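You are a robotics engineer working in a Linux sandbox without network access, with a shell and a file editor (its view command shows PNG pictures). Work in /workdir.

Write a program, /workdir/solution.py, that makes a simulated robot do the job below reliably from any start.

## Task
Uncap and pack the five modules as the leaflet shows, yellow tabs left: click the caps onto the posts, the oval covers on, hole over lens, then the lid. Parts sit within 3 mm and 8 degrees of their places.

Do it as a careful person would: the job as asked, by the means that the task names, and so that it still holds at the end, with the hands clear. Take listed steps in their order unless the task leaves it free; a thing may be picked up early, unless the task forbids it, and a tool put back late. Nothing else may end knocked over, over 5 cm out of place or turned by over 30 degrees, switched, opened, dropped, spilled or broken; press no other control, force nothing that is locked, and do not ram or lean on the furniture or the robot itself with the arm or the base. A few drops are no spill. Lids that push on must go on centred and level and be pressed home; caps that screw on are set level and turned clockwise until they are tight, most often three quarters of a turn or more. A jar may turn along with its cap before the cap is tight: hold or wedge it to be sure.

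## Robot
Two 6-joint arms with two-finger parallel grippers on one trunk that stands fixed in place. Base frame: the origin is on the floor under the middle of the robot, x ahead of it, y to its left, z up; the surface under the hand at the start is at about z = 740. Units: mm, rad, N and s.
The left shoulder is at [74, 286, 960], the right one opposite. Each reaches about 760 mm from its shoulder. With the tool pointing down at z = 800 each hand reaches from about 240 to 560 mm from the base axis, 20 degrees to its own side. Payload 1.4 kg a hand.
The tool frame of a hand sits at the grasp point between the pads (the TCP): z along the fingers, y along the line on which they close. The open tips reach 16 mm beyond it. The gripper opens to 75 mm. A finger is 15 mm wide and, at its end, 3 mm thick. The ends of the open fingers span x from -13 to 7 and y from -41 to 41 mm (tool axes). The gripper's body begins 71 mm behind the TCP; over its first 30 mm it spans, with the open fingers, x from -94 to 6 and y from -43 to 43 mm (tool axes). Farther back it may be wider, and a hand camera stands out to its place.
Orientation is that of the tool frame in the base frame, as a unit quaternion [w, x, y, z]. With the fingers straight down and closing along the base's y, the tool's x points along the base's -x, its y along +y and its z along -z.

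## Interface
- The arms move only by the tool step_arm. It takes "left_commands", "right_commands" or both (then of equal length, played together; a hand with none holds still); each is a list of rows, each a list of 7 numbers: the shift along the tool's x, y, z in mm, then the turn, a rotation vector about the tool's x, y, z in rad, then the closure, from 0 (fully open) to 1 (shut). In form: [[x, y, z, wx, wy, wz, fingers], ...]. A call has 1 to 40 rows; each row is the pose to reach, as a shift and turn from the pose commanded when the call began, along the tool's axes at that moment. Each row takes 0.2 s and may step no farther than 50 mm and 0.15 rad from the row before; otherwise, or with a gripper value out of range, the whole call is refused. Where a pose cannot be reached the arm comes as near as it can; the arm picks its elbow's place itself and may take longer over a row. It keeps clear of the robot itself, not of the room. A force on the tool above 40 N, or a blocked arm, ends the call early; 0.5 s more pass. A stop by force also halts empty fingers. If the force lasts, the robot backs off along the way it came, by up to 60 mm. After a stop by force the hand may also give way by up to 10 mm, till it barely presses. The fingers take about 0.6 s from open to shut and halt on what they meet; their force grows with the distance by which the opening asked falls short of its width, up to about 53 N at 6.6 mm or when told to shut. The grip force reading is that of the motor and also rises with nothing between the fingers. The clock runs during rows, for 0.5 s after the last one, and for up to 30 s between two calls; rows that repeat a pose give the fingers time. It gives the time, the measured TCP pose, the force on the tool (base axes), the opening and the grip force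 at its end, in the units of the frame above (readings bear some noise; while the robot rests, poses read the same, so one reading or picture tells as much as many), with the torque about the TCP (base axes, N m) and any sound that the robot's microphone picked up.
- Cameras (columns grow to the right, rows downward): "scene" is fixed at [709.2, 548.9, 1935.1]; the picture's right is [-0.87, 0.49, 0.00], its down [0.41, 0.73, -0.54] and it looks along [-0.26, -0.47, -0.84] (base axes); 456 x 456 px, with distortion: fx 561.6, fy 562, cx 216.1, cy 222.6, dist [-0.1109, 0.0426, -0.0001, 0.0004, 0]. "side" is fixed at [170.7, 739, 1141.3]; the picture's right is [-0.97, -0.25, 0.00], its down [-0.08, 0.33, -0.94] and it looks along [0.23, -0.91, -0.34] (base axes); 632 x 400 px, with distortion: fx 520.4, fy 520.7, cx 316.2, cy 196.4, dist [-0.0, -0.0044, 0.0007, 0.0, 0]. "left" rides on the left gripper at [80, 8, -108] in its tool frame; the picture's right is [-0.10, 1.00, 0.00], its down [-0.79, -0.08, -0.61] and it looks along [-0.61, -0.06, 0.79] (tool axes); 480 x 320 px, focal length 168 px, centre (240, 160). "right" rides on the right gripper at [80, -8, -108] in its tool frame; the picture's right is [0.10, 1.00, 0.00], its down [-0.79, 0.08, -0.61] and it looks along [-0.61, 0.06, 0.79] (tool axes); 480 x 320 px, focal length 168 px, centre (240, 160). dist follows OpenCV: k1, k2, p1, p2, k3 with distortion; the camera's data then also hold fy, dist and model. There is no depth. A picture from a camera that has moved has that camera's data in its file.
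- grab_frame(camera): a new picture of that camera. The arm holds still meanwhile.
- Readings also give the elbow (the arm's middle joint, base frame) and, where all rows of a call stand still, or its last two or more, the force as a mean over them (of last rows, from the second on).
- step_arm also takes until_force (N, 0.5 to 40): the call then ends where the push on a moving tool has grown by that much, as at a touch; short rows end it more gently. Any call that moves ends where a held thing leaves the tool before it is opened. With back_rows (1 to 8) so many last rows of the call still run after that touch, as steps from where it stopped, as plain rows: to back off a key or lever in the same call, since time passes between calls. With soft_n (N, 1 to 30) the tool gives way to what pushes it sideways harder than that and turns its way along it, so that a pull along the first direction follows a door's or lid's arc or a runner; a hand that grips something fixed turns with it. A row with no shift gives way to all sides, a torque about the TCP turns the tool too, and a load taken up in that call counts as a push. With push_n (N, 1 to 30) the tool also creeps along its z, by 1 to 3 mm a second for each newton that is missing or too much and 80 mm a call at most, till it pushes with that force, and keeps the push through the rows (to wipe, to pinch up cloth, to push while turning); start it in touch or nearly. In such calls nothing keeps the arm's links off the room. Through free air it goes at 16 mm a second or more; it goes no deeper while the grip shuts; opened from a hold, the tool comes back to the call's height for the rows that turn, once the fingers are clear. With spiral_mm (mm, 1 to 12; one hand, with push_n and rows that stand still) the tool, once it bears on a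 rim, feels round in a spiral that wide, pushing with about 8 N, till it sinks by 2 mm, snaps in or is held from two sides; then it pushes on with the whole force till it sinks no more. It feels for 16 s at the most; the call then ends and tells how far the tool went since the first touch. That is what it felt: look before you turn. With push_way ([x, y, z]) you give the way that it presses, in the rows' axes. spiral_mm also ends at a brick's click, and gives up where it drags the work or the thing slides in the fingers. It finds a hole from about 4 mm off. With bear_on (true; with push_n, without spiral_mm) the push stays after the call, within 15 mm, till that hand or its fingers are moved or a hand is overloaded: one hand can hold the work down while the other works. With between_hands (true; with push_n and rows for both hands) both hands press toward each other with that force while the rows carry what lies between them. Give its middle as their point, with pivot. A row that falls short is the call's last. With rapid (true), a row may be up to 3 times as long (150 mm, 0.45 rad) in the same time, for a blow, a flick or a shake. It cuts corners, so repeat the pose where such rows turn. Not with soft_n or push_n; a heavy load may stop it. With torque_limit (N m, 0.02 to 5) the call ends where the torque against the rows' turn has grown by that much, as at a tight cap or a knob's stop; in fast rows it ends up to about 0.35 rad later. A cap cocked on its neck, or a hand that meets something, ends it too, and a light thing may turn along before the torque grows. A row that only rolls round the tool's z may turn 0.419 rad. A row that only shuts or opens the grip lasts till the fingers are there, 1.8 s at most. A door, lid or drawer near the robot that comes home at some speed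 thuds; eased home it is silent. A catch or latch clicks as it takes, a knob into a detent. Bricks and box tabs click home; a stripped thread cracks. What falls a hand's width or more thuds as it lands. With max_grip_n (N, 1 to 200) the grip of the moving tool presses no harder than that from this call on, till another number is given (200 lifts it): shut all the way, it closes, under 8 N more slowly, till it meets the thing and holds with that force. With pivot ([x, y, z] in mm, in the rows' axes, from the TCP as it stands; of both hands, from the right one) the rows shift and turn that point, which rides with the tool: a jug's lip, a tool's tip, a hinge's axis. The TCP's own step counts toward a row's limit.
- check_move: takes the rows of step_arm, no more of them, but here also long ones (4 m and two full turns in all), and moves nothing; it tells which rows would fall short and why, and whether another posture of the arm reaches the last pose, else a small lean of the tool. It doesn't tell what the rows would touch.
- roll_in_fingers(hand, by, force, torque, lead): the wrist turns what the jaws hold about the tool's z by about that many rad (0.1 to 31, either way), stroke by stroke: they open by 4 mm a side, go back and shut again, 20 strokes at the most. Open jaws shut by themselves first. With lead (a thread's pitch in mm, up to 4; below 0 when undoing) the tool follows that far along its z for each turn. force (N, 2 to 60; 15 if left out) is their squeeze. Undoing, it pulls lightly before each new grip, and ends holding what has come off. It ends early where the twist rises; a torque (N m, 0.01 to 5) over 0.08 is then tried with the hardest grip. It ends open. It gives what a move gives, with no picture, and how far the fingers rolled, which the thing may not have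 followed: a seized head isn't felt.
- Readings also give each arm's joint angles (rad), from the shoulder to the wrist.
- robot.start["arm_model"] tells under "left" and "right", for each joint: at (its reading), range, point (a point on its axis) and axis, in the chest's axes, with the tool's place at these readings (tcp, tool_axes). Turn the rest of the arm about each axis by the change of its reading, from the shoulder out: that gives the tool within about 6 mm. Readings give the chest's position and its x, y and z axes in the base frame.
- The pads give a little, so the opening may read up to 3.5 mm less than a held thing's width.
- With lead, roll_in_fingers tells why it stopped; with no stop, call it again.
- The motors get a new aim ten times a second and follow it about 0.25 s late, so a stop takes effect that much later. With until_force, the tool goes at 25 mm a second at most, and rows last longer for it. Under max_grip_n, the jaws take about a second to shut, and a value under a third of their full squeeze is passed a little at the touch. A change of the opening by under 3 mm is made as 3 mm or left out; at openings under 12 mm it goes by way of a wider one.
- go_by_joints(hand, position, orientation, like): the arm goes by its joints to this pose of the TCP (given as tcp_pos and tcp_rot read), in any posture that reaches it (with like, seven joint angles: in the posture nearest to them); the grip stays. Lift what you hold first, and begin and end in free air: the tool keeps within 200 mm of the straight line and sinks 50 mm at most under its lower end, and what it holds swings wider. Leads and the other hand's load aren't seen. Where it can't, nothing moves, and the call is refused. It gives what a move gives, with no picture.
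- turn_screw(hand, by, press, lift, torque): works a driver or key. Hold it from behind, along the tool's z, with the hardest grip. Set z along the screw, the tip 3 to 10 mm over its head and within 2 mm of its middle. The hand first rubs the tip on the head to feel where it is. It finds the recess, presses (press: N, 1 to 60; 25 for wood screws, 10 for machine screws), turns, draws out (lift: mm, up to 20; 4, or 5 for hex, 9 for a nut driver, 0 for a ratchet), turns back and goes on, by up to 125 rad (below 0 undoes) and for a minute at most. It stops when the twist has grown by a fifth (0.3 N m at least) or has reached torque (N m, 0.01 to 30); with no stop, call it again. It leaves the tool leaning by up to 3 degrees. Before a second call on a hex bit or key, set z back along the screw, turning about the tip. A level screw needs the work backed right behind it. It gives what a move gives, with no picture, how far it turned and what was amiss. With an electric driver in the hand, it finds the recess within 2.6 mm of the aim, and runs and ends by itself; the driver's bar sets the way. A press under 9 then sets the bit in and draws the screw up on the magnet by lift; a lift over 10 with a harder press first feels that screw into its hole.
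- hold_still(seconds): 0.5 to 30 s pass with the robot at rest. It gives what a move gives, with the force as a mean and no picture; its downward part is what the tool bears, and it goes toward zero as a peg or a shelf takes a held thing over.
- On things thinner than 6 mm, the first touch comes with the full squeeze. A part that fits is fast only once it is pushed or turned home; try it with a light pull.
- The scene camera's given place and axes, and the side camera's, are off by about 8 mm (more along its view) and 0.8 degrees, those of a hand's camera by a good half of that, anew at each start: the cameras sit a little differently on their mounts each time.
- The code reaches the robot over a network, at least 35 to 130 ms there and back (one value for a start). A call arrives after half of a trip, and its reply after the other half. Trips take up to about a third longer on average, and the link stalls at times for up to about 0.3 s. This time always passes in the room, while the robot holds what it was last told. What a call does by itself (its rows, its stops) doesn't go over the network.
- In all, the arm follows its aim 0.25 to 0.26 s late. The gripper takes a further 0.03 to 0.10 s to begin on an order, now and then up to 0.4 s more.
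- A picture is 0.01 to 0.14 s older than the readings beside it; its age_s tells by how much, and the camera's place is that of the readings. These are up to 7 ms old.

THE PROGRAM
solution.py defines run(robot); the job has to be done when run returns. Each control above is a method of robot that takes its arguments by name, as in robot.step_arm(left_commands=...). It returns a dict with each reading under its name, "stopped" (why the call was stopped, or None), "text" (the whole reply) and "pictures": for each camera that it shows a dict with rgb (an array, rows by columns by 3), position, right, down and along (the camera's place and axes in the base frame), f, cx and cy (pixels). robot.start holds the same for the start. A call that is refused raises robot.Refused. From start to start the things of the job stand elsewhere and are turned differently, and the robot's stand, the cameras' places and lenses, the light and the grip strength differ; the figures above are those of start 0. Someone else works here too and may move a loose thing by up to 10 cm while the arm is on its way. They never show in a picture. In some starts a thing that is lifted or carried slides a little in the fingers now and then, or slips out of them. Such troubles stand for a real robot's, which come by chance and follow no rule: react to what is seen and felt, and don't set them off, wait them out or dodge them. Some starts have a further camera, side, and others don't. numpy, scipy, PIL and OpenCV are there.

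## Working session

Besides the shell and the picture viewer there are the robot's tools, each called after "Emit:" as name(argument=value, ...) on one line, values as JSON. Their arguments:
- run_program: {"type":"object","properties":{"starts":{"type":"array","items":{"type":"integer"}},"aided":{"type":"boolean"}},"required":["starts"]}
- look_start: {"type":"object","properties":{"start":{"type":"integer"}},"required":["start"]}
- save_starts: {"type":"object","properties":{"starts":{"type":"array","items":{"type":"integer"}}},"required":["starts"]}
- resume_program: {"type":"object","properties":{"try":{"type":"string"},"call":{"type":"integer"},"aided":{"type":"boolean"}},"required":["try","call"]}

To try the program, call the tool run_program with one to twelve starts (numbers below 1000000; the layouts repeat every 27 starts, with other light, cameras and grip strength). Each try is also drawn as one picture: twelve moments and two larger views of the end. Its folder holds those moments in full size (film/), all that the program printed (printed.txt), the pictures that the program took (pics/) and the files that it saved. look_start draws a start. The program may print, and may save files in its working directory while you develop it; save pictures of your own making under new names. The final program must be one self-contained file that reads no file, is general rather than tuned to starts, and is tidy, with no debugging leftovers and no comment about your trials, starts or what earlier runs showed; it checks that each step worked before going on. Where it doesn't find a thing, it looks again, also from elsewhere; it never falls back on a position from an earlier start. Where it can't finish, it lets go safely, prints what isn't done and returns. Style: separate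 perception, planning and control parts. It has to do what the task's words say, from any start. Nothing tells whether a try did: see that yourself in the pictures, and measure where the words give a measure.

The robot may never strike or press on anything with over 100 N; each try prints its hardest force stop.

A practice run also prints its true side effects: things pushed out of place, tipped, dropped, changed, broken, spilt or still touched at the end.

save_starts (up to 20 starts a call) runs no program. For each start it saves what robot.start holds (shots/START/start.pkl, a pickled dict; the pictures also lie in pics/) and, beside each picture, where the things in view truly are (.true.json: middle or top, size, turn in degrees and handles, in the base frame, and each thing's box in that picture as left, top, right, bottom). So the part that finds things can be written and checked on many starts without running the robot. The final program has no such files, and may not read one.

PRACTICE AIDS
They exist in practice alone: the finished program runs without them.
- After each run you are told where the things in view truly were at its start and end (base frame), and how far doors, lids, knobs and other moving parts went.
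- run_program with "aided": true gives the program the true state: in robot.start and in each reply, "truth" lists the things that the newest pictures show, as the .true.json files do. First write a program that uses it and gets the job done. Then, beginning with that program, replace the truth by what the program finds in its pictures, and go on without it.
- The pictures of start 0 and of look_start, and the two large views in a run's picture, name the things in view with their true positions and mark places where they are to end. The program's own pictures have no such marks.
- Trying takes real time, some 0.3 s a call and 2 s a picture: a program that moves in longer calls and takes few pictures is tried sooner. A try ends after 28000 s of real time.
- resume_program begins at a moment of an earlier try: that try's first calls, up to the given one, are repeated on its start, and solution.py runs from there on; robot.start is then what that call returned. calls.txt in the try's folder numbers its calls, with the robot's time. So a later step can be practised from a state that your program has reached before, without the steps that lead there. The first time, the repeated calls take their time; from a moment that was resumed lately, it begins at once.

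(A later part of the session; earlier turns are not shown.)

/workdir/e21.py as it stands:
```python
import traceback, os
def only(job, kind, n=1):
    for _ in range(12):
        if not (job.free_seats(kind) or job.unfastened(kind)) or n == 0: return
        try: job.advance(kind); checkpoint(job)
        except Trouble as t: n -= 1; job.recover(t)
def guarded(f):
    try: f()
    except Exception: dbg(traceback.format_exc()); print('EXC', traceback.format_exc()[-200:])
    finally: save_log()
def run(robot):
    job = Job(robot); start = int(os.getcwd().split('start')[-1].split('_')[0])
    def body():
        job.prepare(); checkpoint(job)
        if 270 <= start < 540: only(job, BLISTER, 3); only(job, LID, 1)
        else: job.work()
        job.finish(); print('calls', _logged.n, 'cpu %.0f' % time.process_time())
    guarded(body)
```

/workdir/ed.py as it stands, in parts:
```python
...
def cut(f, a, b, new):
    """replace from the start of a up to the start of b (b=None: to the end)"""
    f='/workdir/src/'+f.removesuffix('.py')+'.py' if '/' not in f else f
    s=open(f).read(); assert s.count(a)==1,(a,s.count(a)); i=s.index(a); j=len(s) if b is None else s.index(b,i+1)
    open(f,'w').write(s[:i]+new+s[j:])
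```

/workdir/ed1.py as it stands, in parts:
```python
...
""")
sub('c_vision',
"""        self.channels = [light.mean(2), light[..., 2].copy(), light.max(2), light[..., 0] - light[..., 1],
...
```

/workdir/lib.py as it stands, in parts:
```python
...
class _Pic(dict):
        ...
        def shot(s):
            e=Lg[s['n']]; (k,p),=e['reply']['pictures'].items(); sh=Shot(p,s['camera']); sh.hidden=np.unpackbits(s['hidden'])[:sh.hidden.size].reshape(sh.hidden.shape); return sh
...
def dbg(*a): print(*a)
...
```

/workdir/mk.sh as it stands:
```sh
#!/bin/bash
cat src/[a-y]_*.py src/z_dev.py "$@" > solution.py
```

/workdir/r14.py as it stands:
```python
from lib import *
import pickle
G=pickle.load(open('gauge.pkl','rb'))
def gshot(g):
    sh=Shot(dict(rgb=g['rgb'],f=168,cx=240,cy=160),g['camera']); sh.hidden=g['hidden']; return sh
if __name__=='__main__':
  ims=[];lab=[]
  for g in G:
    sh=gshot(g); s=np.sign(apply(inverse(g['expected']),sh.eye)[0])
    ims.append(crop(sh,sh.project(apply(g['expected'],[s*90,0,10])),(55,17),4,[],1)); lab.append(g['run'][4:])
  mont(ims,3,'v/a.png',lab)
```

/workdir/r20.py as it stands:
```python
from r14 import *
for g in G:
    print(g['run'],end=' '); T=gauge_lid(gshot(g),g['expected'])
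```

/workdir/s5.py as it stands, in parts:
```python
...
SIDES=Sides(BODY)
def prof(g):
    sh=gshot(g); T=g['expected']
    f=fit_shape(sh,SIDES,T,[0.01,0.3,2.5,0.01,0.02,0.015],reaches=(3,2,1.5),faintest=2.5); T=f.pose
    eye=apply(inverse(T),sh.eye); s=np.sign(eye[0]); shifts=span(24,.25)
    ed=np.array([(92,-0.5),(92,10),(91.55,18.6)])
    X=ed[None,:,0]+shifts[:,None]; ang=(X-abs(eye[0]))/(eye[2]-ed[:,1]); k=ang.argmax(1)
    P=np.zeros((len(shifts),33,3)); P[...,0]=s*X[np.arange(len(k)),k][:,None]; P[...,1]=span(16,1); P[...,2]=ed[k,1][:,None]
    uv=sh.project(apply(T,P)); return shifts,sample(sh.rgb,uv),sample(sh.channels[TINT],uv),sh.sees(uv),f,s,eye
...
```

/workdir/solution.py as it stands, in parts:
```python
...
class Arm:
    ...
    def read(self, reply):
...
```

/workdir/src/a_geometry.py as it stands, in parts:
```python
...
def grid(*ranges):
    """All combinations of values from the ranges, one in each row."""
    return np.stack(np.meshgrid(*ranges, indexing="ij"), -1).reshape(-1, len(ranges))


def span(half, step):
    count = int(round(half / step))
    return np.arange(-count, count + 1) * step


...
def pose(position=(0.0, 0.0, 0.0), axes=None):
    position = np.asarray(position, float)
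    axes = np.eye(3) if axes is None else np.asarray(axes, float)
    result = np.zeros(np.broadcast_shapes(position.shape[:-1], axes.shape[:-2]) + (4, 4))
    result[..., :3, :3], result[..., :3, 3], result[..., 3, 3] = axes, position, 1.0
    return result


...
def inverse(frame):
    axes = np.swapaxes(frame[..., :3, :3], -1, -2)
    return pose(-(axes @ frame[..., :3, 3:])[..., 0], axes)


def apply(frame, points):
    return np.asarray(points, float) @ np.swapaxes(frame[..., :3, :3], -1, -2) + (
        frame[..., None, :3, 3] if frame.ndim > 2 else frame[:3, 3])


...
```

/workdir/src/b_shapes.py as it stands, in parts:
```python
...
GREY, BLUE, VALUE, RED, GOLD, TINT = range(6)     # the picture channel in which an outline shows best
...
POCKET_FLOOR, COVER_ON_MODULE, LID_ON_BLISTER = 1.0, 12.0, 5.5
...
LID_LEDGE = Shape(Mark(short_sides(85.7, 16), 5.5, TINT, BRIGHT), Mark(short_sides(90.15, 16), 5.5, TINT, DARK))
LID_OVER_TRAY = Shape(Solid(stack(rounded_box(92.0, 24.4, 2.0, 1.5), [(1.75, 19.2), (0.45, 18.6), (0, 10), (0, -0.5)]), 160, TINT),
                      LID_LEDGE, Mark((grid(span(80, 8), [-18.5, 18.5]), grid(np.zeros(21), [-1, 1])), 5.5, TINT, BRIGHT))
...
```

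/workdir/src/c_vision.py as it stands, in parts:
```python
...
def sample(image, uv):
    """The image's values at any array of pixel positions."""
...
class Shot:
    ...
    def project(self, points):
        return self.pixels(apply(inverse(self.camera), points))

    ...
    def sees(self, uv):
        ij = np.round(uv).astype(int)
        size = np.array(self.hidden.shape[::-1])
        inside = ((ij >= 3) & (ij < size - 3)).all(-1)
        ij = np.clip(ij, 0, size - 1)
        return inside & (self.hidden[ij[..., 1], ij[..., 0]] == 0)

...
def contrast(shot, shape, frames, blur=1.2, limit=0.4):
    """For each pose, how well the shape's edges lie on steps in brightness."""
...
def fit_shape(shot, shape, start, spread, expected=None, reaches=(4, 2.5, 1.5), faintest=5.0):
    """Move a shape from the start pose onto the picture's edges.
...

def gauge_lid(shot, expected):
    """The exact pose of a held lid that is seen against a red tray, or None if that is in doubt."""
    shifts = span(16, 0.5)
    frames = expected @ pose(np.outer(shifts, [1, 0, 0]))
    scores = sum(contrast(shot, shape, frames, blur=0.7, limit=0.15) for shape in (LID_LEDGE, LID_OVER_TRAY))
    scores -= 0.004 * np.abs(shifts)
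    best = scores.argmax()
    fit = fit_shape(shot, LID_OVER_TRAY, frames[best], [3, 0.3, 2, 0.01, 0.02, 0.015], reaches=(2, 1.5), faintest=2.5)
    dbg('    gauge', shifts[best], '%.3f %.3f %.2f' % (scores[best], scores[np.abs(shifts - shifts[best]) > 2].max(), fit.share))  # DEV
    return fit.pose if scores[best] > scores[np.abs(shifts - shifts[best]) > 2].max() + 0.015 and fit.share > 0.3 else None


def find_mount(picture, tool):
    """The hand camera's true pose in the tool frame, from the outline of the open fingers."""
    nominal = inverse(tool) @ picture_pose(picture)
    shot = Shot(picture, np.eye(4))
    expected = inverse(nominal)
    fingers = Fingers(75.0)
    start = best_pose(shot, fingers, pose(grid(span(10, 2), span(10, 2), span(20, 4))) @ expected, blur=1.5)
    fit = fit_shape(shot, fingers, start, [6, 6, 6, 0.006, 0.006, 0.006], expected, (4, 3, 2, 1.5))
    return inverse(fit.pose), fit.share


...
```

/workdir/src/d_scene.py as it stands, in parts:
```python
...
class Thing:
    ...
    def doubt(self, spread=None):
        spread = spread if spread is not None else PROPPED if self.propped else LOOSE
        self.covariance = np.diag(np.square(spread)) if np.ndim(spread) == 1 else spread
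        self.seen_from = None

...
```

```bash
cd /workdir && cat > s7.py <<'EOF'
from s5 import *
import io,contextlib
for g in G:
    sh=gshot(g)
    f=fit_shape(sh,SIDES,g['expected'],[0.01,0.3,2.5,0.01,0.02,0.015],reaches=(3,2,1.5),faintest=2.5); T=f.pose
    with contextlib.redirect_stdout(io.StringIO()): Tg=gauge_lid(gshot(g),g['expected'])
    T=g['expected']
    eye=apply(inverse(T),sh.eye); s=np.sign(eye[0])
    xs=88+span(40,.5)
    P=grid(s*xs,span(15,1),[5.5]).reshape(len(xs),-1,3); uv=sh.project(apply(T,P))
    m=np.median(sample(sh.channels[TINT],uv),1); seen=sh.sees(uv).mean(1)
    def mean(a,b,shift): 
        k=(xs>=a+shift)&(xs<=b+shift); return m[k].mean()
    shifts=span(22,.5)
    sc=[]
    for d in shifts:
        dip=mean(86.5,89.3,d); inner=mean(78,84.5,d); outer=mean(91.5,97,d)
        sc.append(min(2*(inner-dip),outer-dip,2*(outer-inner)))
    sc=np.array(sc); b=sc.argmax()
    x=np.nan if Tg is None else s*(inverse(T)@Tg)[0,3]
    print('%-18s e%4.0f gauge %5.1f new %5.1f  %.2f  second %.2f at %.1f  seen %.1f'%(g['run'],abs(eye[0]),x,shifts[b],sc[b],sc[np.abs(shifts-shifts[b])>3.5].max(),shifts[np.where(np.abs(shifts-shifts[b])>3.5,sc,-9).argmax()],seen[np.abs(xs-88-shifts[b])<8].mean()))
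EOF
python s7.py
```

```text
042_start274       e 100 gauge   0.4 new   0.5  0.31  second 0.01 at 19.0  seen 1.0
042_start275       e 112 gauge  -2.4 new  -2.5  0.37  second 0.04 at -6.5  seen 1.0
042_start279       e 100 gauge   1.0 new   1.0  0.29  second 0.01 at -11.5  seen 1.0
042_start3         e 112 gauge  -0.0 new   0.0  0.35  second 0.00 at -4.0  seen 1.0
042_start6         e 156 gauge  -1.2 new   0.0  0.39  second 0.02 at -12.5  seen 1.0
043_start7         e  62 gauge  10.4 new  11.5  0.15  second 0.01 at -12.0  seen 1.0
044_start10        e 107 gauge  -0.4 new  -0.5  0.42  second 0.03 at -4.5  seen 1.0
044_start13        e 125 gauge  -0.8 new  -1.0  0.21  second -0.00 at -19.5  seen 1.0
044_start2         e 112 gauge  -1.0 new  -1.0  0.28  second 0.01 at -5.0  seen 1.0
044_start20        e 112 gauge  -1.0 new  -1.0  0.28  second 0.01 at -5.0  seen 1.0
044_start9         e 108 gauge  -0.2 new  -0.5  0.34  second 0.03 at -4.5  seen 1.0
045_start0         e 102 gauge   0.0 new   0.0  0.34  second 0.01 at -4.0  seen 1.0
045_start1         e 113 gauge  -1.6 new  -1.5  0.27  second 0.02 at -5.5  seen 1.0
045_start11        e 112 gauge  -1.0 new  -1.5  0.28  second -0.00 at -22.0  seen 1.0
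045_start12        e 111 gauge  -1.4 new  -1.0  0.29  second 0.00 at -5.5  seen 1.0
045_start14        e  28 gauge   0.2 new   4.0  0.32  second -0.01 at -22.0  seen 1.0
045_start16        e 113 gauge   0.4 new   0.0  0.32  second 0.01 at -4.0  seen 1.0
045_start2         e 114 gauge  -1.0 new  -0.5  0.27  second 0.02 at 18.0  seen 1.0
046_start277_158   e  61 gauge  12.1 new  13.5  0.34  second 0.01 at -7.0  seen 1.0
046_start280_98    e 111 gauge  -1.7 new  -1.5  0.32  second -0.00 at 22.0  seen 1.0
046_start281_123   e 106 gauge  -0.6 new  -0.5  0.35  second 0.05 at -4.5  seen 1.0
046_start284_121   e 109 gauge  -0.6 new  -1.0  0.27  second 0.00 at -13.5  seen 1.0
046_start294_223   e 102 gauge   0.5 new   0.0  0.26  second 0.00 at -12.0  seen 1.0
048_start277_101   e  63 gauge  10.9 new  12.5  0.33  second 0.01 at -5.0  seen 1.0
048_start281_98    e  93 gauge   1.1 new   1.5  0.17  second 0.05 at -22.0  seen 1.0
048_start283_103   e 113 gauge   nan new -14.5  0.14  second 0.01 at -18.5  seen 1.0
048_start283_105   e 113 gauge   nan new -15.0  0.19  second 0.02 at -19.0  seen 1.0
048_start283_109   e 113 gauge   nan new -14.5  0.15  second 0.00 at 10.5  seen 1.0
048_start284_127   e 110 gauge   0.4 new   0.0  0.28  second 0.01 at -11.5  seen 1.0
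048_start292_119   e 114 gauge  -1.5 new  -0.5  0.15  second 0.15 at 4.5  seen 1.0
048_start294_187   e 103 gauge   0.3 new   0.0  0.26  second 0.00 at -12.0  seen 1.0
```

```bash
cd /workdir && head -30 src/a_geometry.py && cat > /tmp/p.py <<'EOF'
from ed import *
cut('c_vision','def gauge_lid(shot, expected):','def find_mount(','''def ledge_evidence(shot, frame, shifts):
    """For each lengthwise shift of a held lid, how plainly its nearer ledge pales the red of the tray behind."""
    way = np.sign(apply(inverse(frame), shot.eye)[0])

    def tint(low, high):
        points = grid(way * np.arange(low, high, 0.5), span(15, 1.5), [LID_ON_BLISTER]) + shifts[:, None, None] * np.array([1, 0, 0])
        return np.median(sample(shot.channels[TINT], shot.project(apply(frame, points))), axis=1)

    inside, ledge, outside = tint(78, 85), tint(86.5, 89.5), tint(91.5, 97.5)
    return np.minimum(2 * np.minimum(inside - ledge, outside - inside), outside - ledge).clip(0, 0.2)


def gauge_lid(shot, expected):
    """The exact pose of a held lid that is seen against a red tray, or None if that is in doubt."""
    shifts = span(22, 0.5)
    frames = expected @ pose(np.outer(shifts, [1, 0, 0]))
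    scores = sum(contrast(shot, shape, frames, blur=0.7, limit=0.15) for shape in (LID_LEDGE, LID_OVER_TRAY))
    scores += 0.6 * ndimage.maximum_filter1d(ledge_evidence(shot, expected, shifts), 17)
    best = scores.argmax()
    fit = fit_shape(shot, LID_OVER_TRAY, frames[best], [3, 0.3, 2, 0.01, 0.02, 0.015], reaches=(2, 1.5), faintest=2.5)
    dbg('    gauge', shifts[best], '%.3f %.3f %.2f' % (scores[best], scores[np.abs(shifts - shifts[best]) > 2].max(), fit.share))  # DEV
    return fit.pose if scores[best] > scores[np.abs(shifts - shifts[best]) > 2].max() + 0.015 and fit.share > 0.3 else None


''')
EOF
cat ed.py; cat lib.py | head -30
```

```text
"""Uncap five camera modules and pack them in a blister, as the leaflet shows.

The file has five parts: geometry, the shapes of the things, perception, planning and
control. Lengths are in mm and angles in rad; a pose is a 4 x 4 matrix in the base frame.
"""
import collections
import contextlib
import functools
import itertools

import cv2
import numpy as np
from scipy.optimize import linprog
from scipy.spatial.transform import Rotation

# ======================================================================================
# Geometry
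# ======================================================================================

DEG = np.pi / 180
UP = np.array([0.0, 0.0, 1.0])
FINGERS_DOWN = np.diag([-1.0, 1.0, -1.0])


def grid(*ranges):
    """All combinations of values from the ranges, one in each row."""
    return np.stack(np.meshgrid(*ranges, indexing="ij"), -1).reshape(-1, len(ranges))


def span(half, step):
def sub(f, *pairs):
    f='/workdir/src/'+f.removesuffix('.py')+'.py' if '/' not in f else f
    s=open(f).read()
    for a,b in zip(pairs[::2],pairs[1::2]):
        assert s.count(a)==1,(f,a,s.count(a))
        s=s.replace(a,b)
    open(f,'w').write(s)
def cut(f, a, b, new):
    """replace from the start of a up to the start of b (b=None: to the end)"""
    f='/workdir/src/'+f.removesuffix('.py')+'.py' if '/' not in f else f
    s=open(f).read(); assert s.count(a)==1,(a,s.count(a)); i=s.index(a); j=len(s) if b is None else s.index(b,i+1)
    open(f,'w').write(s[:i]+new+s[j:])
import glob,pickle
for _f in sorted(glob.glob('/workdir/src/[a-y]_*.py')): exec(compile(open(_f).read(),_f,'exec'))
np.set_printoptions(precision=2,suppress=True,linewidth=170)
from truth import *; from mont import mont
class _Pic(dict):
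    def __getitem__(s,k):
        v=dict.__getitem__(s,k)
        return cv2.imdecode(np.frombuffer(v,np.uint8),1) if isinstance(v,bytes) else v
def _load(run,name):
    p=sorted(glob.glob(f'/workdir/runs/{run}/{name}.pk?')+glob.glob(f'/workdir/runs/{run}*/{name}.pk?'),key=len)[0]; f=open(p,'rb')
    if p.endswith('l'): return pickle.load(f)
    out=[]
    try:
        while 1: out.append(pickle.load(f))
    except (EOFError,pickle.UnpicklingError): return out
def loadlog(run):
    L=_load(run,'log')
    for e in L:
        if e['reply'].get('pictures'): e['reply']['pictures']={k:_Pic(p) for k,p in e['reply']['pictures'].items()}
    return L
def logshot(e):
    (side,pic),=e['reply']['pictures'].items()
    if side not in e['arms']: return Shot(pic)
    a=e['arms'][side]; return Shot(pic,a['tool']@a['mount']).masked([apply(a['tool'],h) for h in gripper_hulls(a['width'])])
def crop(shot,centre,half=40,s=5,shapes=(),gamma=1.0):
    c=np.round(centre).astype(int); hx,hy=(half,half) if np.isscalar(half) else half
    im=cv2.getRectSubPix(shot.rgb,(2*hx+1,2*hy+1),(float(c[0]),float(c[1])))
    im=cv2.resize(255*(im/255)**gamma,None,fx=s,fy=s,interpolation=cv2.INTER_CUBIC).clip(0,255).astype(np.uint8)[...,::-1].copy()
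    for k,(shape,T) in enumerate(shapes):
        P,t,_,_=shape.edges(apply(inverse(T),shot.eye)); uv=shot.edge_pixels(T,P,t)[0]
```

```bash
cd /workdir && sed -i 's/scores += 0.6 \* ndimage.maximum_filter1d(ledge_evidence(shot, expected, shifts), 17)/scores += 0.6 * (ledge_evidence(shot, expected, shifts) * (np.abs(shifts[:, None] - shifts) <= 4)).max(1)/' /tmp/p.py && cp /tmp/p.py p_tmp.py && python p_tmp.py && python r20.py
```

```text
042_start274     gauge 0.5 0.280 0.204 0.47
042_start275     gauge 2.5 0.271 0.195 0.54
042_start279     gauge -1.0 0.263 0.191 0.55
042_start3     gauge 0.0 0.267 0.192 0.57
042_start6     gauge -1.5 0.231 0.153 0.44
043_start7     gauge -9.5 0.279 0.204 0.63
044_start10     gauge -0.5 0.367 0.223 0.64
044_start13     gauge 1.0 0.240 0.185 0.60
044_start2     gauge 1.0 0.221 0.165 0.58
044_start20     gauge 1.0 0.221 0.165 0.58
044_start9     gauge 0.5 0.319 0.231 0.54
045_start0     gauge 0.5 0.291 0.205 0.54
045_start1     gauge -2.0 0.278 0.192 0.62
045_start11     gauge 1.5 0.262 0.205 0.60
045_start12     gauge -1.0 0.286 0.221 0.60
045_start14     gauge -0.5 0.327 0.258 0.75
045_start16     gauge 0.0 0.226 0.176 0.52
045_start2     gauge -0.5 0.272 0.212 0.55
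046_start277_158     gauge -12.0 0.358 0.317 0.66
046_start280_98     gauge -1.5 0.324 0.239 0.50
046_start281_123     gauge 0.5 0.264 0.206 0.65
046_start284_121     gauge -0.5 0.284 0.226 0.47
046_start294_223     gauge 0.5 0.305 0.229 0.58
048_start277_101     gauge -11.5 0.324 0.297 0.57
048_start281_98     gauge -1.0 0.215 0.144 0.56
048_start283_103     gauge 13.5 0.193 0.156 0.48
048_start283_105     gauge 18.5 0.157 0.156 0.36
048_start283_109     gauge 13.5 0.224 0.182 0.43
048_start284_127     gauge 0.5 0.286 0.231 0.51
048_start292_119     gauge 1.5 0.264 0.165 0.54
048_start294_187     gauge 0.0 0.266 0.234 0.60
```

```bash
cd /workdir && rm -rf src_bak7 && cp -r src src_bak7 && ./mk.sh e21.py && python -c "import ast;ast.parse(open('solution.py').read())" && df -h /workdir | tail -1 && du -sh runs
```

```text
/dev/vda        252G   14G   68G  17% /
10G	runs
```

Emit:
run_program(starts=[543,544,545,546,547,549,550,553], aided=true)

```text
start 543: the program ran to its end; ended at 3599 s after 1898 calls; force stops 0; side effects: none; picture: runs/049_start543/film.png
truly, at the start (base frame, mm): blister strip middle [239.0, -15.0, 746.0], turned 120.0 degrees; sample module middle [375.0, 360.0, 758.0], turned -58.0 degrees; sample module middle [365.0, 255.0, 758.0], turned -153.0 degrees; sample module middle [310.0, 311.0, 758.0], turned 17.0 degrees; sample module middle [253.0, 366.0, 758.0], turned -113.0 degrees; sample module middle [243.0, 260.0, 758.0], turned 67.0 degrees; round transport cap middle [375.0, 360.0, 765.0], turned -58.0 degrees; oval face cover middle [410.0, -260.0, 753.0], turned -169.0 degrees; round transport cap middle [365.0, 255.0, 765.0], turned -153.0 degrees; oval face cover middle [402.0, -346.0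, 753.0], turned 55.0 degrees; round transport cap middle [310.0, 311.0, 765.0], turned 17.0 degrees; oval face cover middle [471.0, -319.0, 753.0], turned 167.0 degrees; round transport cap middle [253.0, 366.0, 765.0], turned -113.0 degrees; oval face cover middle [305.0, -333.0, 745.0], turned 123.0 degrees; round transport cap middle [243.0, 260.0, 765.0], turned 67.0 degrees; oval face cover middle [460.0, -477.0, 745.0], turned 21.0 degrees
truly, at the end (base frame, mm): blister strip middle [344.0, -19.0, 756.0], turned -90.0 degrees; sample module middle [344.0, -52.0, 761.0], turned -90.0 degrees; sample module middle [344.0, -19.0, 761.0], turned -89.0 degrees; sample module middle [343.0, 15.0, 761.0], turned -91.0 degrees; sample module middle [346.0, -86.0, 761.0], turned -90.0 degrees; sample module middle [343.0, 49.0, 761.0], turned -91.0 degrees; round transport cap middle [420.0, 25.0, 767.0], turned -30.0 degrees; oval face cover middle [344.0, -19.0, 768.0], turned -89.0 degrees; round transport cap middle [420.0, -20.0, 767.0], turned 67.0 degrees; oval face cover middle [343.0, 15.0, 768.0], turned -90.0 degrees; round transport cap middle [420.0, -65.0, 767.0], turned -138.0 degrees; oval face cover middle [312.0, -180.0, 745.0], turned -160.0 degrees; round transport cap middle [420.0, 70.0, 767.0], turned 111.0 degrees; oval face cover middle [275.0, -21.0, 745.0], turned 20.0 degrees; round transport cap middle [420.0, -110.0, 767.0], turned -9.0 degrees; oval face cover middle [282.0, -72.0, 749.0], turned -113.0 degrees
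Not done: 3 covers on the modules, the lid on the blister
calls 1898 cpu 363

start 544: the program ran to its end; ended at 1736 s after 1072 calls; force stops 0; side effects: none; picture: runs/049_start544/film.png
truly, at the start (base frame, mm): blister strip middle [359.0, -368.0, 746.0], turned -88.0 degrees; sample module middle [517.0, 262.0, 758.0], turned -59.0 degrees; sample module middle [506.0, 157.0, 758.0], turned -154.0 degrees; sample module middle [452.0, 213.0, 758.0], turned 16.0 degrees; sample module middle [396.0, 269.0, 758.0], turned -114.0 degrees; sample module middle [384.0, 163.0, 758.0], turned 66.0 degrees; round transport cap middle [517.0, 262.0, 765.0], turned -59.0 degrees; oval face cover middle [597.0, -386.0, 745.0], turned 95.0 degrees; round transport cap middle [506.0, 157.0, 765.0], turned -154.0 degrees; oval face cover middle [449.0, -404.0, 753.0], turned -108.0 degrees; round transport cap middle [452.0, 213.0, 765.0], turned 16.0 degrees; oval face cover middle [524.0, -385.0, 753.0], turned 150.0 degrees; round transport cap middle [396.0, 269.0, 765.0], turned -114.0 degrees; oval face cover middle [504.0, -511.0, 753.0], turned -107.0 degrees; round transport cap middle [384.0, 163.0, 765.0], turned 66.0 degrees; oval face cover middle [351.0, -495.0, 745.0], turned -93.0 degrees
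truly, at the end (base frame, mm): blister strip middle [395.0, -120.0, 756.0], turned 90.0 degrees; sample module middle [394.0, -53.0, 761.0], turned -91.0 degrees; sample module middle [395.0, -121.0, 761.0], turned -92.0 degrees; sample module middle [394.0, -87.0, 761.0], turned -91.0 degrees; sample module middle [395.0, -154.0, 761.0], turned -91.0 degrees; sample module middle [396.0, -188.0, 761.0], turned -93.0 degrees; round transport cap middle [470.0, -120.0, 767.0], turned 2.0 degrees; oval face cover middle [395.0, -154.0, 768.0], turned -91.0 degrees; round transport cap middle [470.0, -75.0, 767.0], turned 74.0 degrees; oval face cover middle [396.0, -188.0, 768.0], turned -90.0 degrees; round transport cap middle [470.0, -30.0, 767.0], turned 91.0 degrees; oval face cover middle [394.0, -53.0, 768.0], turned -90.0 degrees; round transport cap middle [470.0, -165.0, 768.0], turned -104.0 degrees; oval face cover middle [395.0, -121.0, 768.0], turned -90.0 degrees; round transport cap middle [470.0, -210.0, 767.0], turned 150.0 degrees; oval face cover middle [394.0, -87.0, 768.0], turned -90.0 degrees
All five modules are packed.
calls 1072 cpu 176

start 545: the program ran to its end; ended at 3374 s after 1870 calls; force stops 0; side effects: none; picture: runs/049_start545/film.png
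truly, at the start (base frame, mm): blister strip middle [356.0, -287.0, 746.0], turned -90.0 degrees; sample module middle [416.0, 344.0, 758.0], turned -50.0 degrees; sample module middle [420.0, 239.0, 758.0], turned -145.0 degrees; sample module middle [358.0, 286.0, 758.0], turned 25.0 degrees; sample module middle [294.0, 333.0, 758.0], turned -105.0 degrees; sample module middle [299.0, 226.0, 758.0], turned 75.0 degrees; round transport cap middle [416.0, 344.0, 765.0], turned -50.0 degrees; oval face cover middle [544.0, -48.0, 745.0], turned 6.0 degrees; round transport cap middle [420.0, 239.0, 765.0], turned -145.0 degrees; oval face cover middle [432.0, -285.0, 753.0], turned -1.0 degrees; round transport cap middle [358.0, 286.0, 765.0], turned 25.0 degrees; oval face cover middle [610.0, -281.0, 745.0], turned 162.0 degrees; round transport cap middle [294.0, 333.0, 765.0], turned -105.0 degrees; oval face cover middle [582.0, -379.0, 745.0], turned -127.0 degrees; round transport cap middle [299.0, 226.0, 765.0], turned 75.0 degrees; oval face cover middle [427.0, -385.0, 753.0], turned -151.0 degrees
truly, at the end (base frame, mm): blister strip middle [395.0, -20.0, 756.0], turned -90.0 degrees; sample module middle [395.0, -21.0, 761.0], turned -89.0 degrees; sample module middle [395.0, -87.0, 761.0], turned -89.0 degrees; sample module middle [394.0, -54.0, 761.0], turned -92.0 degrees; sample module middle [469.0, 70.0, 780.0], turned -63.0 degrees; sample module middle [394.0, 13.0, 761.0], turned -92.0 degrees; round transport cap middle [470.0, -65.0, 767.0], turned 21.0 degrees; oval face cover middle [395.0, -21.0, 768.0], turned -89.0 degrees; round transport cap middle [470.0, 25.0, 767.0], turned 84.0 degrees; oval face cover middle [394.0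, 13.0, 768.0], turned -90.0 degrees; round transport cap middle [470.0, -20.0, 767.0], turned -134.0 degrees; oval face cover middle [610.0, -281.0, 745.0], turned 162.0 degrees; round transport cap middle [469.0, 70.0, 787.0], turned -63.0 degrees; oval face cover middle [395.0, -87.0, 768.0], turned -90.0 degrees; round transport cap middle [470.0, -110.0, 767.0], turned -103.0 degrees; oval face cover middle [394.0, -54.0, 768.0], turned -91.0 degrees
Not done: 1 modules in the pockets, 1 covers on the modules, the lid on the blister
calls 1870 cpu 412

start 546: the program ran to its end; ended at 1822 s after 1091 calls; force stops 0; side effects: none; picture: runs/049_start546/film.png
truly, at the start (base frame, mm): blister strip middle [308.0, -359.0, 746.0], turned -97.0 degrees; sample module middle [437.0, 296.0, 758.0], turned -65.0 degrees; sample module middle [414.0, 194.0, 758.0], turned -160.0 degrees; sample module middle [367.0, 255.0, 758.0], turned 10.0 degrees; sample module middle [317.0, 317.0, 758.0], turned -120.0 degrees; sample module middle [294.0, 213.0, 758.0], turned 60.0 degrees; round transport cap middle [437.0, 296.0, 765.0], turned -65.0 degrees; oval face cover middle [547.0, -251.0, 745.0], turned 74.0 degrees; round transport cap middle [414.0, 194.0, 765.0], turned -160.0 degrees; oval face cover middle [567.0, -168.0, 745.0], turned 174.0 degrees; round transport cap middle [367.0, 255.0, 765.0], turned 10.0 degrees; oval face cover middle [553.0, -327.0, 745.0], turned 79.0 degrees; round transport cap middle [317.0, 317.0, 765.0], turned -120.0 degrees; oval face cover middle [394.0, -364.0, 753.0], turned -136.0 degrees; round transport cap middle [294.0, 213.0, 765.0], turned 60.0 degrees; oval face cover middle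 [640.0, -329.0, 745.0], turned 10.0 degrees
truly, at the end (base frame, mm): blister strip middle [345.0, -70.0, 756.0], turned -90.0 degrees; sample module middle [344.0, -3.0, 761.0], turned -90.0 degrees; sample module middle [344.0, -105.0, 761.0], turned -88.0 degrees; sample module middle [345.0, -70.0, 761.0], turned -91.0 degrees; sample module middle [344.0, -138.0, 761.0], turned -94.0 degrees; sample module middle [344.0, -37.0, 761.0], turned -90.0 degrees; round transport cap middle [420.0, -115.0, 767.0], turned 79.0 degrees; oval face cover middle [345.0, -70.0, 768.0], turned -90.0 degrees; round transport cap middle [420.0, -25.0, 767.0], turned 66.0 degrees; oval face cover middle [344.0, -105.0, 768.0], turned -89.0 degrees; round transport cap middle [420.0, -70.0, 767.0], turned -136.0 degrees; oval face cover middle [344.0, -138.0, 768.0], turned -94.0 degrees; round transport cap middle [420.0, 20.0, 767.0], turned 104.0 degrees; oval face cover middle [344.0, -3.0, 768.0], turned -91.0 degrees; round transport cap middle [420.0, -160.0, 767.0], turned 16.0 degrees; oval face cover middle [344.0, -37.0, 768.0], turned -91.0 degrees
All five modules are packed.
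calls 1083 cpu 153

start 547: the program ran to its end; ended at 1617 s after 963 calls; force stops 0; side effects: none; picture: runs/049_start547/film.png
truly, at the start (base frame, mm): blister strip middle [239.0, -186.0, 746.0], turned -68.0 degrees; sample module middle [361.0, 274.0, 758.0], turned -35.0 degrees; sample module middle [394.0, 175.0, 758.0], turned -130.0 degrees; sample module middle [321.0, 203.0, 758.0], turned 40.0 degrees; sample module middle [247.0, 231.0, 758.0], turned -90.0 degrees; sample module middle [280.0, 129.0, 758.0], turned 90.0 degrees; round transport cap middle [361.0, 274.0, 765.0], turned -35.0 degrees; oval face cover middle [412.0, -300.0, 753.0], turned 29.0 degrees; round transport cap middle [394.0, 175.0, 765.0], turned -130.0 degrees; oval face cover middle [564.0, -189.0, 745.0], turned 15.0 degrees; round transport cap middle [321.0, 203.0, 765.0], turned 40.0 degrees; oval face cover middle [547.0, -270.0, 745.0], turned -172.0 degrees; round transport cap middle [247.0, 231.0, 765.0], turned -90.0 degrees; oval face cover middle [459.0, -431.0, 753.0], turned -18.0 degrees; round transport cap middle [280.0, 129.0, 765.0], turned 90.0 degrees; oval face cover middle [551.0, -520.0, 745.0], turned 99.0 degrees
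truly, at the end (base frame, mm): blister strip middle [346.0, -70.0, 756.0], turned 90.0 degrees; sample module middle [345.0, -103.0, 761.0], turned -92.0 degrees; sample module middle [344.0, -70.0, 761.0], turned -93.0 degrees; sample module middle [345.0, -138.0, 761.0], turned -92.0 degrees; sample module middle [345.0, -1.0, 761.0], turned -91.0 degrees; sample module middle [344.0, -36.0, 761.0], turned -91.0 degrees; round transport cap middle [420.0, -70.0, 767.0], turned 179.0 degrees; oval face cover middle [344.0, -71.0, 768.0], turned -91.0 degrees; round transport cap middle [420.0, 20.0, 767.0], turned 135.0 degrees; oval face cover middle [344.0, -36.0, 768.0], turned -90.0 degrees; round transport cap middle [420.0, -25.0, 767.0], turned 90.0 degrees; oval face cover middle [345.0, -1.0, 768.0], turned -89.0 degrees; round transport cap middle [420.0, -160.0, 767.0], turned 8.0 degrees; oval face cover middle [345.0, -138.0, 768.0], turned -91.0 degrees; round transport cap middle [420.0, -115.0, 767.0], turned 106.0 degrees; oval face cover middle [345.0, -103.0, 768.0], turned -90.0 degrees
All five modules are packed.
calls 963 cpu 138

start 549: the program ran to its end; ended at 3062 s after 2272 calls; force stops 0; side effects: none; picture: runs/049_start549/film.png
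truly, at the start (base frame, mm): blister strip middle [293.0, -50.0, 746.0], turned -15.0 degrees; sample module middle [413.0, 482.0, 758.0], turned -41.0 degrees; sample module middle [433.0, 379.0, 758.0], turned -136.0 degrees; sample module middle [365.0, 416.0, 758.0], turned 34.0 degrees; sample module middle [294.0, 452.0, 758.0], turned -96.0 degrees; sample module middle [315.0, 347.0, 758.0], turned 84.0 degrees; round transport cap middle [413.0, 482.0, 765.0], turned -41.0 degrees; oval face cover middle [563.0, -24.0, 745.0], turned -170.0 degrees; round transport cap middle [433.0, 379.0, 765.0], turned -136.0 degrees; oval face cover middle [430.0, -189.0, 753.0], turned -169.0 degrees; round transport cap middle [365.0, 416.0, 765.0], turned 34.0 degrees; oval face cover middle [477.0, -186.0, 753.0], turned 24.0 degrees; round transport cap middle [294.0, 452.0, 765.0], turned -96.0 degrees; oval face cover middle [601.0, -191.0, 745.0], turned -158.0 degrees; round transport cap middle [315.0, 347.0, 765.0], turned 84.0 degrees; oval face cover middle [652.0, -233.0, 745.0], turned -56.0 degrees
truly, at the end (base frame, mm): blister strip middle [396.0, 81.0, 756.0], turned -90.0 degrees; sample module middle [395.0, 80.0, 761.0], turned -88.0 degrees; sample module middle [395.0, 46.0, 761.0], turned -90.0 degrees; sample module middle [396.0, 13.0, 761.0], turned -85.0 degrees; sample module middle [395.0, 148.0, 761.0], turned -92.0 degrees; sample module middle [395.0, 114.0, 761.0], turned -91.0 degrees; round transport cap middle [470.0, 35.0, 767.0], turned 179.0 degrees; oval face cover middle [395.0, 148.0, 768.0], turned -90.0 degrees; round transport cap middle [470.0, -10.0, 767.0], turned 89.0 degrees; oval face cover middle [395.0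, 114.0, 768.0], turned -90.0 degrees; round transport cap middle [470.0, 80.0, 767.0], turned 80.0 degrees; oval face cover middle [395.0, 46.0, 768.0], turned -90.0 degrees; round transport cap middle [470.0, 125.0, 768.0], turned 162.0 degrees; oval face cover middle [396.0, 13.0, 768.0], turned -86.0 degrees; round transport cap middle [470.0, 170.0, 767.0], turned 30.0 degrees; oval face cover middle [395.0, 80.0, 768.0], turned -89.0 degrees
All five modules are packed.
calls 2272 cpu 225

start 550: the program ran to its end; ended at 2289 s after 1470 calls; force stops 0; side effects: none; picture: runs/049_start550/film.png
truly, at the start (base frame, mm): blister strip middle [334.0, -212.0, 746.0], turned 1.0 degrees; sample module middle [520.0, 300.0, 758.0], turned -62.0 degrees; sample module middle [503.0, 196.0, 758.0], turned -157.0 degrees; sample module middle [452.0, 255.0, 758.0], turned 13.0 degrees; sample module middle [398.0, 314.0, 758.0], turned -117.0 degrees; sample module middle [381.0, 208.0, 758.0], turned 63.0 degrees; round transport cap middle [520.0, 300.0, 765.0], turned -62.0 degrees; oval face cover middle [723.0, -276.0, 745.0], turned 77.0 degrees; round transport cap middle [503.0, 196.0, 765.0], turned -157.0 degrees; oval face cover middle [515.0, -329.0, 753.0], turned -107.0 degrees; round transport cap middle [452.0, 255.0, 765.0], turned 13.0 degrees; oval face cover middle [554.0, -366.0, 753.0], turned 73.0 degrees; round transport cap middle [398.0, 314.0, 765.0], turned -117.0 degrees; oval face cover middle [444.0, -413.0, 745.0], turned -126.0 degrees; round transport cap middle [381.0, 208.0, 765.0], turned 63.0 degrees; oval face cover middle [528.0, -531.0, 745.0], turned -95.0 degrees
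truly, at the end (base frame, mm): blister strip middle [445.0, -69.0, 756.0], turned 90.0 degrees; sample module middle [443.0, -2.0, 761.0], turned -90.0 degrees; sample module middle [443.0, -36.0, 761.0], turned -94.0 degrees; sample module middle [443.0, -104.0, 761.0], turned -89.0 degrees; sample module middle [444.0, -137.0, 761.0], turned -94.0 degrees; sample module middle [443.0, -70.0, 761.0], turned -91.0 degrees; round transport cap middle [520.0, -25.0, 767.0], turned -164.0 degrees; oval face cover middle [444.0, -36.0, 768.0], turned -93.0 degrees; round transport cap middle [520.0, 20.0, 767.0], turned 164.0 degrees; oval face cover middle [444.0, -70.0, 768.0], turned -90.0 degrees; round transport cap middle [520.0, -115.0, 767.0], turned 75.0 degrees; oval face cover middle [444.0, -137.0, 768.0], turned -92.0 degrees; round transport cap middle [520.0, -160.0, 767.0], turned -18.0 degrees; oval face cover middle [443.0, -104.0, 768.0], turned -88.0 degrees; round transport cap middle [520.0, -70.0, 767.0], turned -137.0 degrees; oval face cover middle [443.0, -2.0, 768.0], turned -89.0 degrees
All five modules are packed.
calls 1470 cpu 197

start 553: the program ran to its end; ended at 2216 s after 1576 calls; force stops 0; side effects: none; picture: runs/049_start553/film.png
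truly, at the start (base frame, mm): blister strip middle [403.0, -258.0, 746.0], turned -91.0 degrees; sample module middle [522.0, 357.0, 758.0], turned -81.0 degrees; sample module middle [473.0, 264.0, 758.0], turned -176.0 degrees; sample module middle [443.0, 336.0, 758.0], turned -6.0 degrees; sample module middle [412.0, 409.0, 758.0], turned -136.0 degrees; sample module middle [362.0, 315.0, 758.0], turned 44.0 degrees; round transport cap middle [522.0, 357.0, 765.0], turned -81.0 degrees; oval face cover middle [615.0, -92.0, 745.0], turned -72.0 degrees; round transport cap middle [473.0, 264.0, 765.0], turned -176.0 degrees; oval face cover middle [474.0, -254.0, 753.0], turned 131.0 degrees; round transport cap middle [443.0, 336.0, 765.0], turned -6.0 degrees; oval face cover middle [639.0, -142.0, 745.0], turned 67.0 degrees; round transport cap middle [412.0, 409.0, 765.0], turned -136.0 degrees; oval face cover middle [483.0, -316.0, 753.0], turned -112.0 degrees; round transport cap middle [362.0, 315.0, 765.0], turned 44.0 degrees; oval face cover middle [698.0, -151.0, 745.0], turned 3.0 degrees
truly, at the end (base frame, mm): blister strip middle [446.0, 31.0, 756.0], turned -90.0 degrees; sample module middle [445.0, 99.0, 761.0], turned -88.0 degrees; sample module middle [444.0, -37.0, 761.0], turned -89.0 degrees; sample module middle [444.0, 66.0, 761.0], turned -88.0 degrees; sample module middle [444.0, 32.0, 761.0], turned -86.0 degrees; sample module middle [445.0, -2.0, 761.0], turned -90.0 degrees; round transport cap middle [520.0, 75.0, 767.0], turned -52.0 degrees; oval face cover middle [445.0, -2.0, 768.0], turned -90.0 degrees; round transport cap middle [520.0, -15.0, 767.0], turned 69.0 degrees; oval face cover middle [445.0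, 32.0, 768.0], turned -92.0 degrees; round transport cap middle [520.0, 120.0, 767.0], turned -109.0 degrees; oval face cover middle [445.0, 66.0, 768.0], turned -90.0 degrees; round transport cap middle [520.0, 30.0, 767.0], turned 79.0 degrees; oval face cover middle [445.0, -37.0, 768.0], turned -89.0 degrees; round transport cap middle [520.0, -60.0, 767.0], turned -75.0 degrees; oval face cover middle [445.0, 99.0, 768.0], turned -91.0 degrees
All five modules are packed.
calls 1576 cpu 174
```

```bash
cd /workdir; for r in runs/049_*; do echo == $r; grep -A1 "TROUBLE\|CRASH" $r/dev.txt | grep -v "^--" | paste - - | cut -c1-140; done
```

```text
== runs/049_start543
TROUBLE the module is not in its seat	checkpoint 840 cpu 125
TROUBLE no module is in sight	checkpoint 926 cpu 145
TROUBLE the module is not where it was	checkpoint 943 cpu 151
TROUBLE the module is not where it was	checkpoint 963 cpu 156
TROUBLE no module is in sight	checkpoint 1046 cpu 175
TROUBLE the module is not in its seat	checkpoint 1165 cpu 198
TROUBLE no module is in sight	checkpoint 1256 cpu 219
TROUBLE the module is not where it was	checkpoint 1351 cpu 243
TROUBLE the module is not in its seat	checkpoint 1433 cpu 254
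TROUBLE no module is in sight	checkpoint 1518 cpu 273
TROUBLE no module is in sight	checkpoint 1594 cpu 295
TROUBLE the module is not in its seat	checkpoint 1696 cpu 314
TROUBLE the overturned cover is not where it was	checkpoint 1795 cpu 334
TROUBLE the overturned cover is not where it was	checkpoint 1812 cpu 339
TROUBLE the cover is not where it was	checkpoint 1826 cpu 343
TROUBLE the cover is not where it was	checkpoint 1845 cpu 348
TROUBLE the cover is not where it was	checkpoint 1862 cpu 353
TROUBLE the overturned cover is not where it was	checkpoint 1880 cpu 358
TROUBLE the cover is not where it was	checkpoint 1897 cpu 363
== runs/049_start544
TROUBLE the cap is not where it was	checkpoint 250 cpu 77
== runs/049_start545
TROUBLE the module is not where it was	checkpoint 667 cpu 121
TROUBLE no module is in sight	checkpoint 746 cpu 146
TROUBLE no module is in sight	checkpoint 824 cpu 173
TROUBLE no module is in sight	checkpoint 903 cpu 198
TROUBLE no module is in sight	checkpoint 982 cpu 221
TROUBLE no module is in sight	checkpoint 1059 cpu 243
TROUBLE no module is in sight	checkpoint 1138 cpu 269
TROUBLE no module is in sight	checkpoint 1217 cpu 294
TROUBLE no module is in sight	checkpoint 1295 cpu 319
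TROUBLE no module is in sight	checkpoint 1374 cpu 343
TROUBLE no module is in sight	checkpoint 1452 cpu 366
== runs/049_start546
== runs/049_start547
== runs/049_start549
TROUBLE the cap does not come off	checkpoint 375 cpu 82
TROUBLE the module finds no way into its seat	checkpoint 753 cpu 112
TROUBLE the cover slipped out of the fingers	checkpoint 1024 cpu 132
TROUBLE the cover finds no way into its seat	checkpoint 1571 cpu 176
TROUBLE the cover finds no way into its seat	checkpoint 2002 cpu 199
TROUBLE no cover is in sight	checkpoint 2109 cpu 206
TROUBLE the overturned cover is not where it was	checkpoint 2128 cpu 211
== runs/049_start550
TROUBLE the cap has shifted in the fingers	checkpoint 520 cpu 115
== runs/049_start553
TROUBLE the cover finds no way into its seat	checkpoint 1335 cpu 153
```

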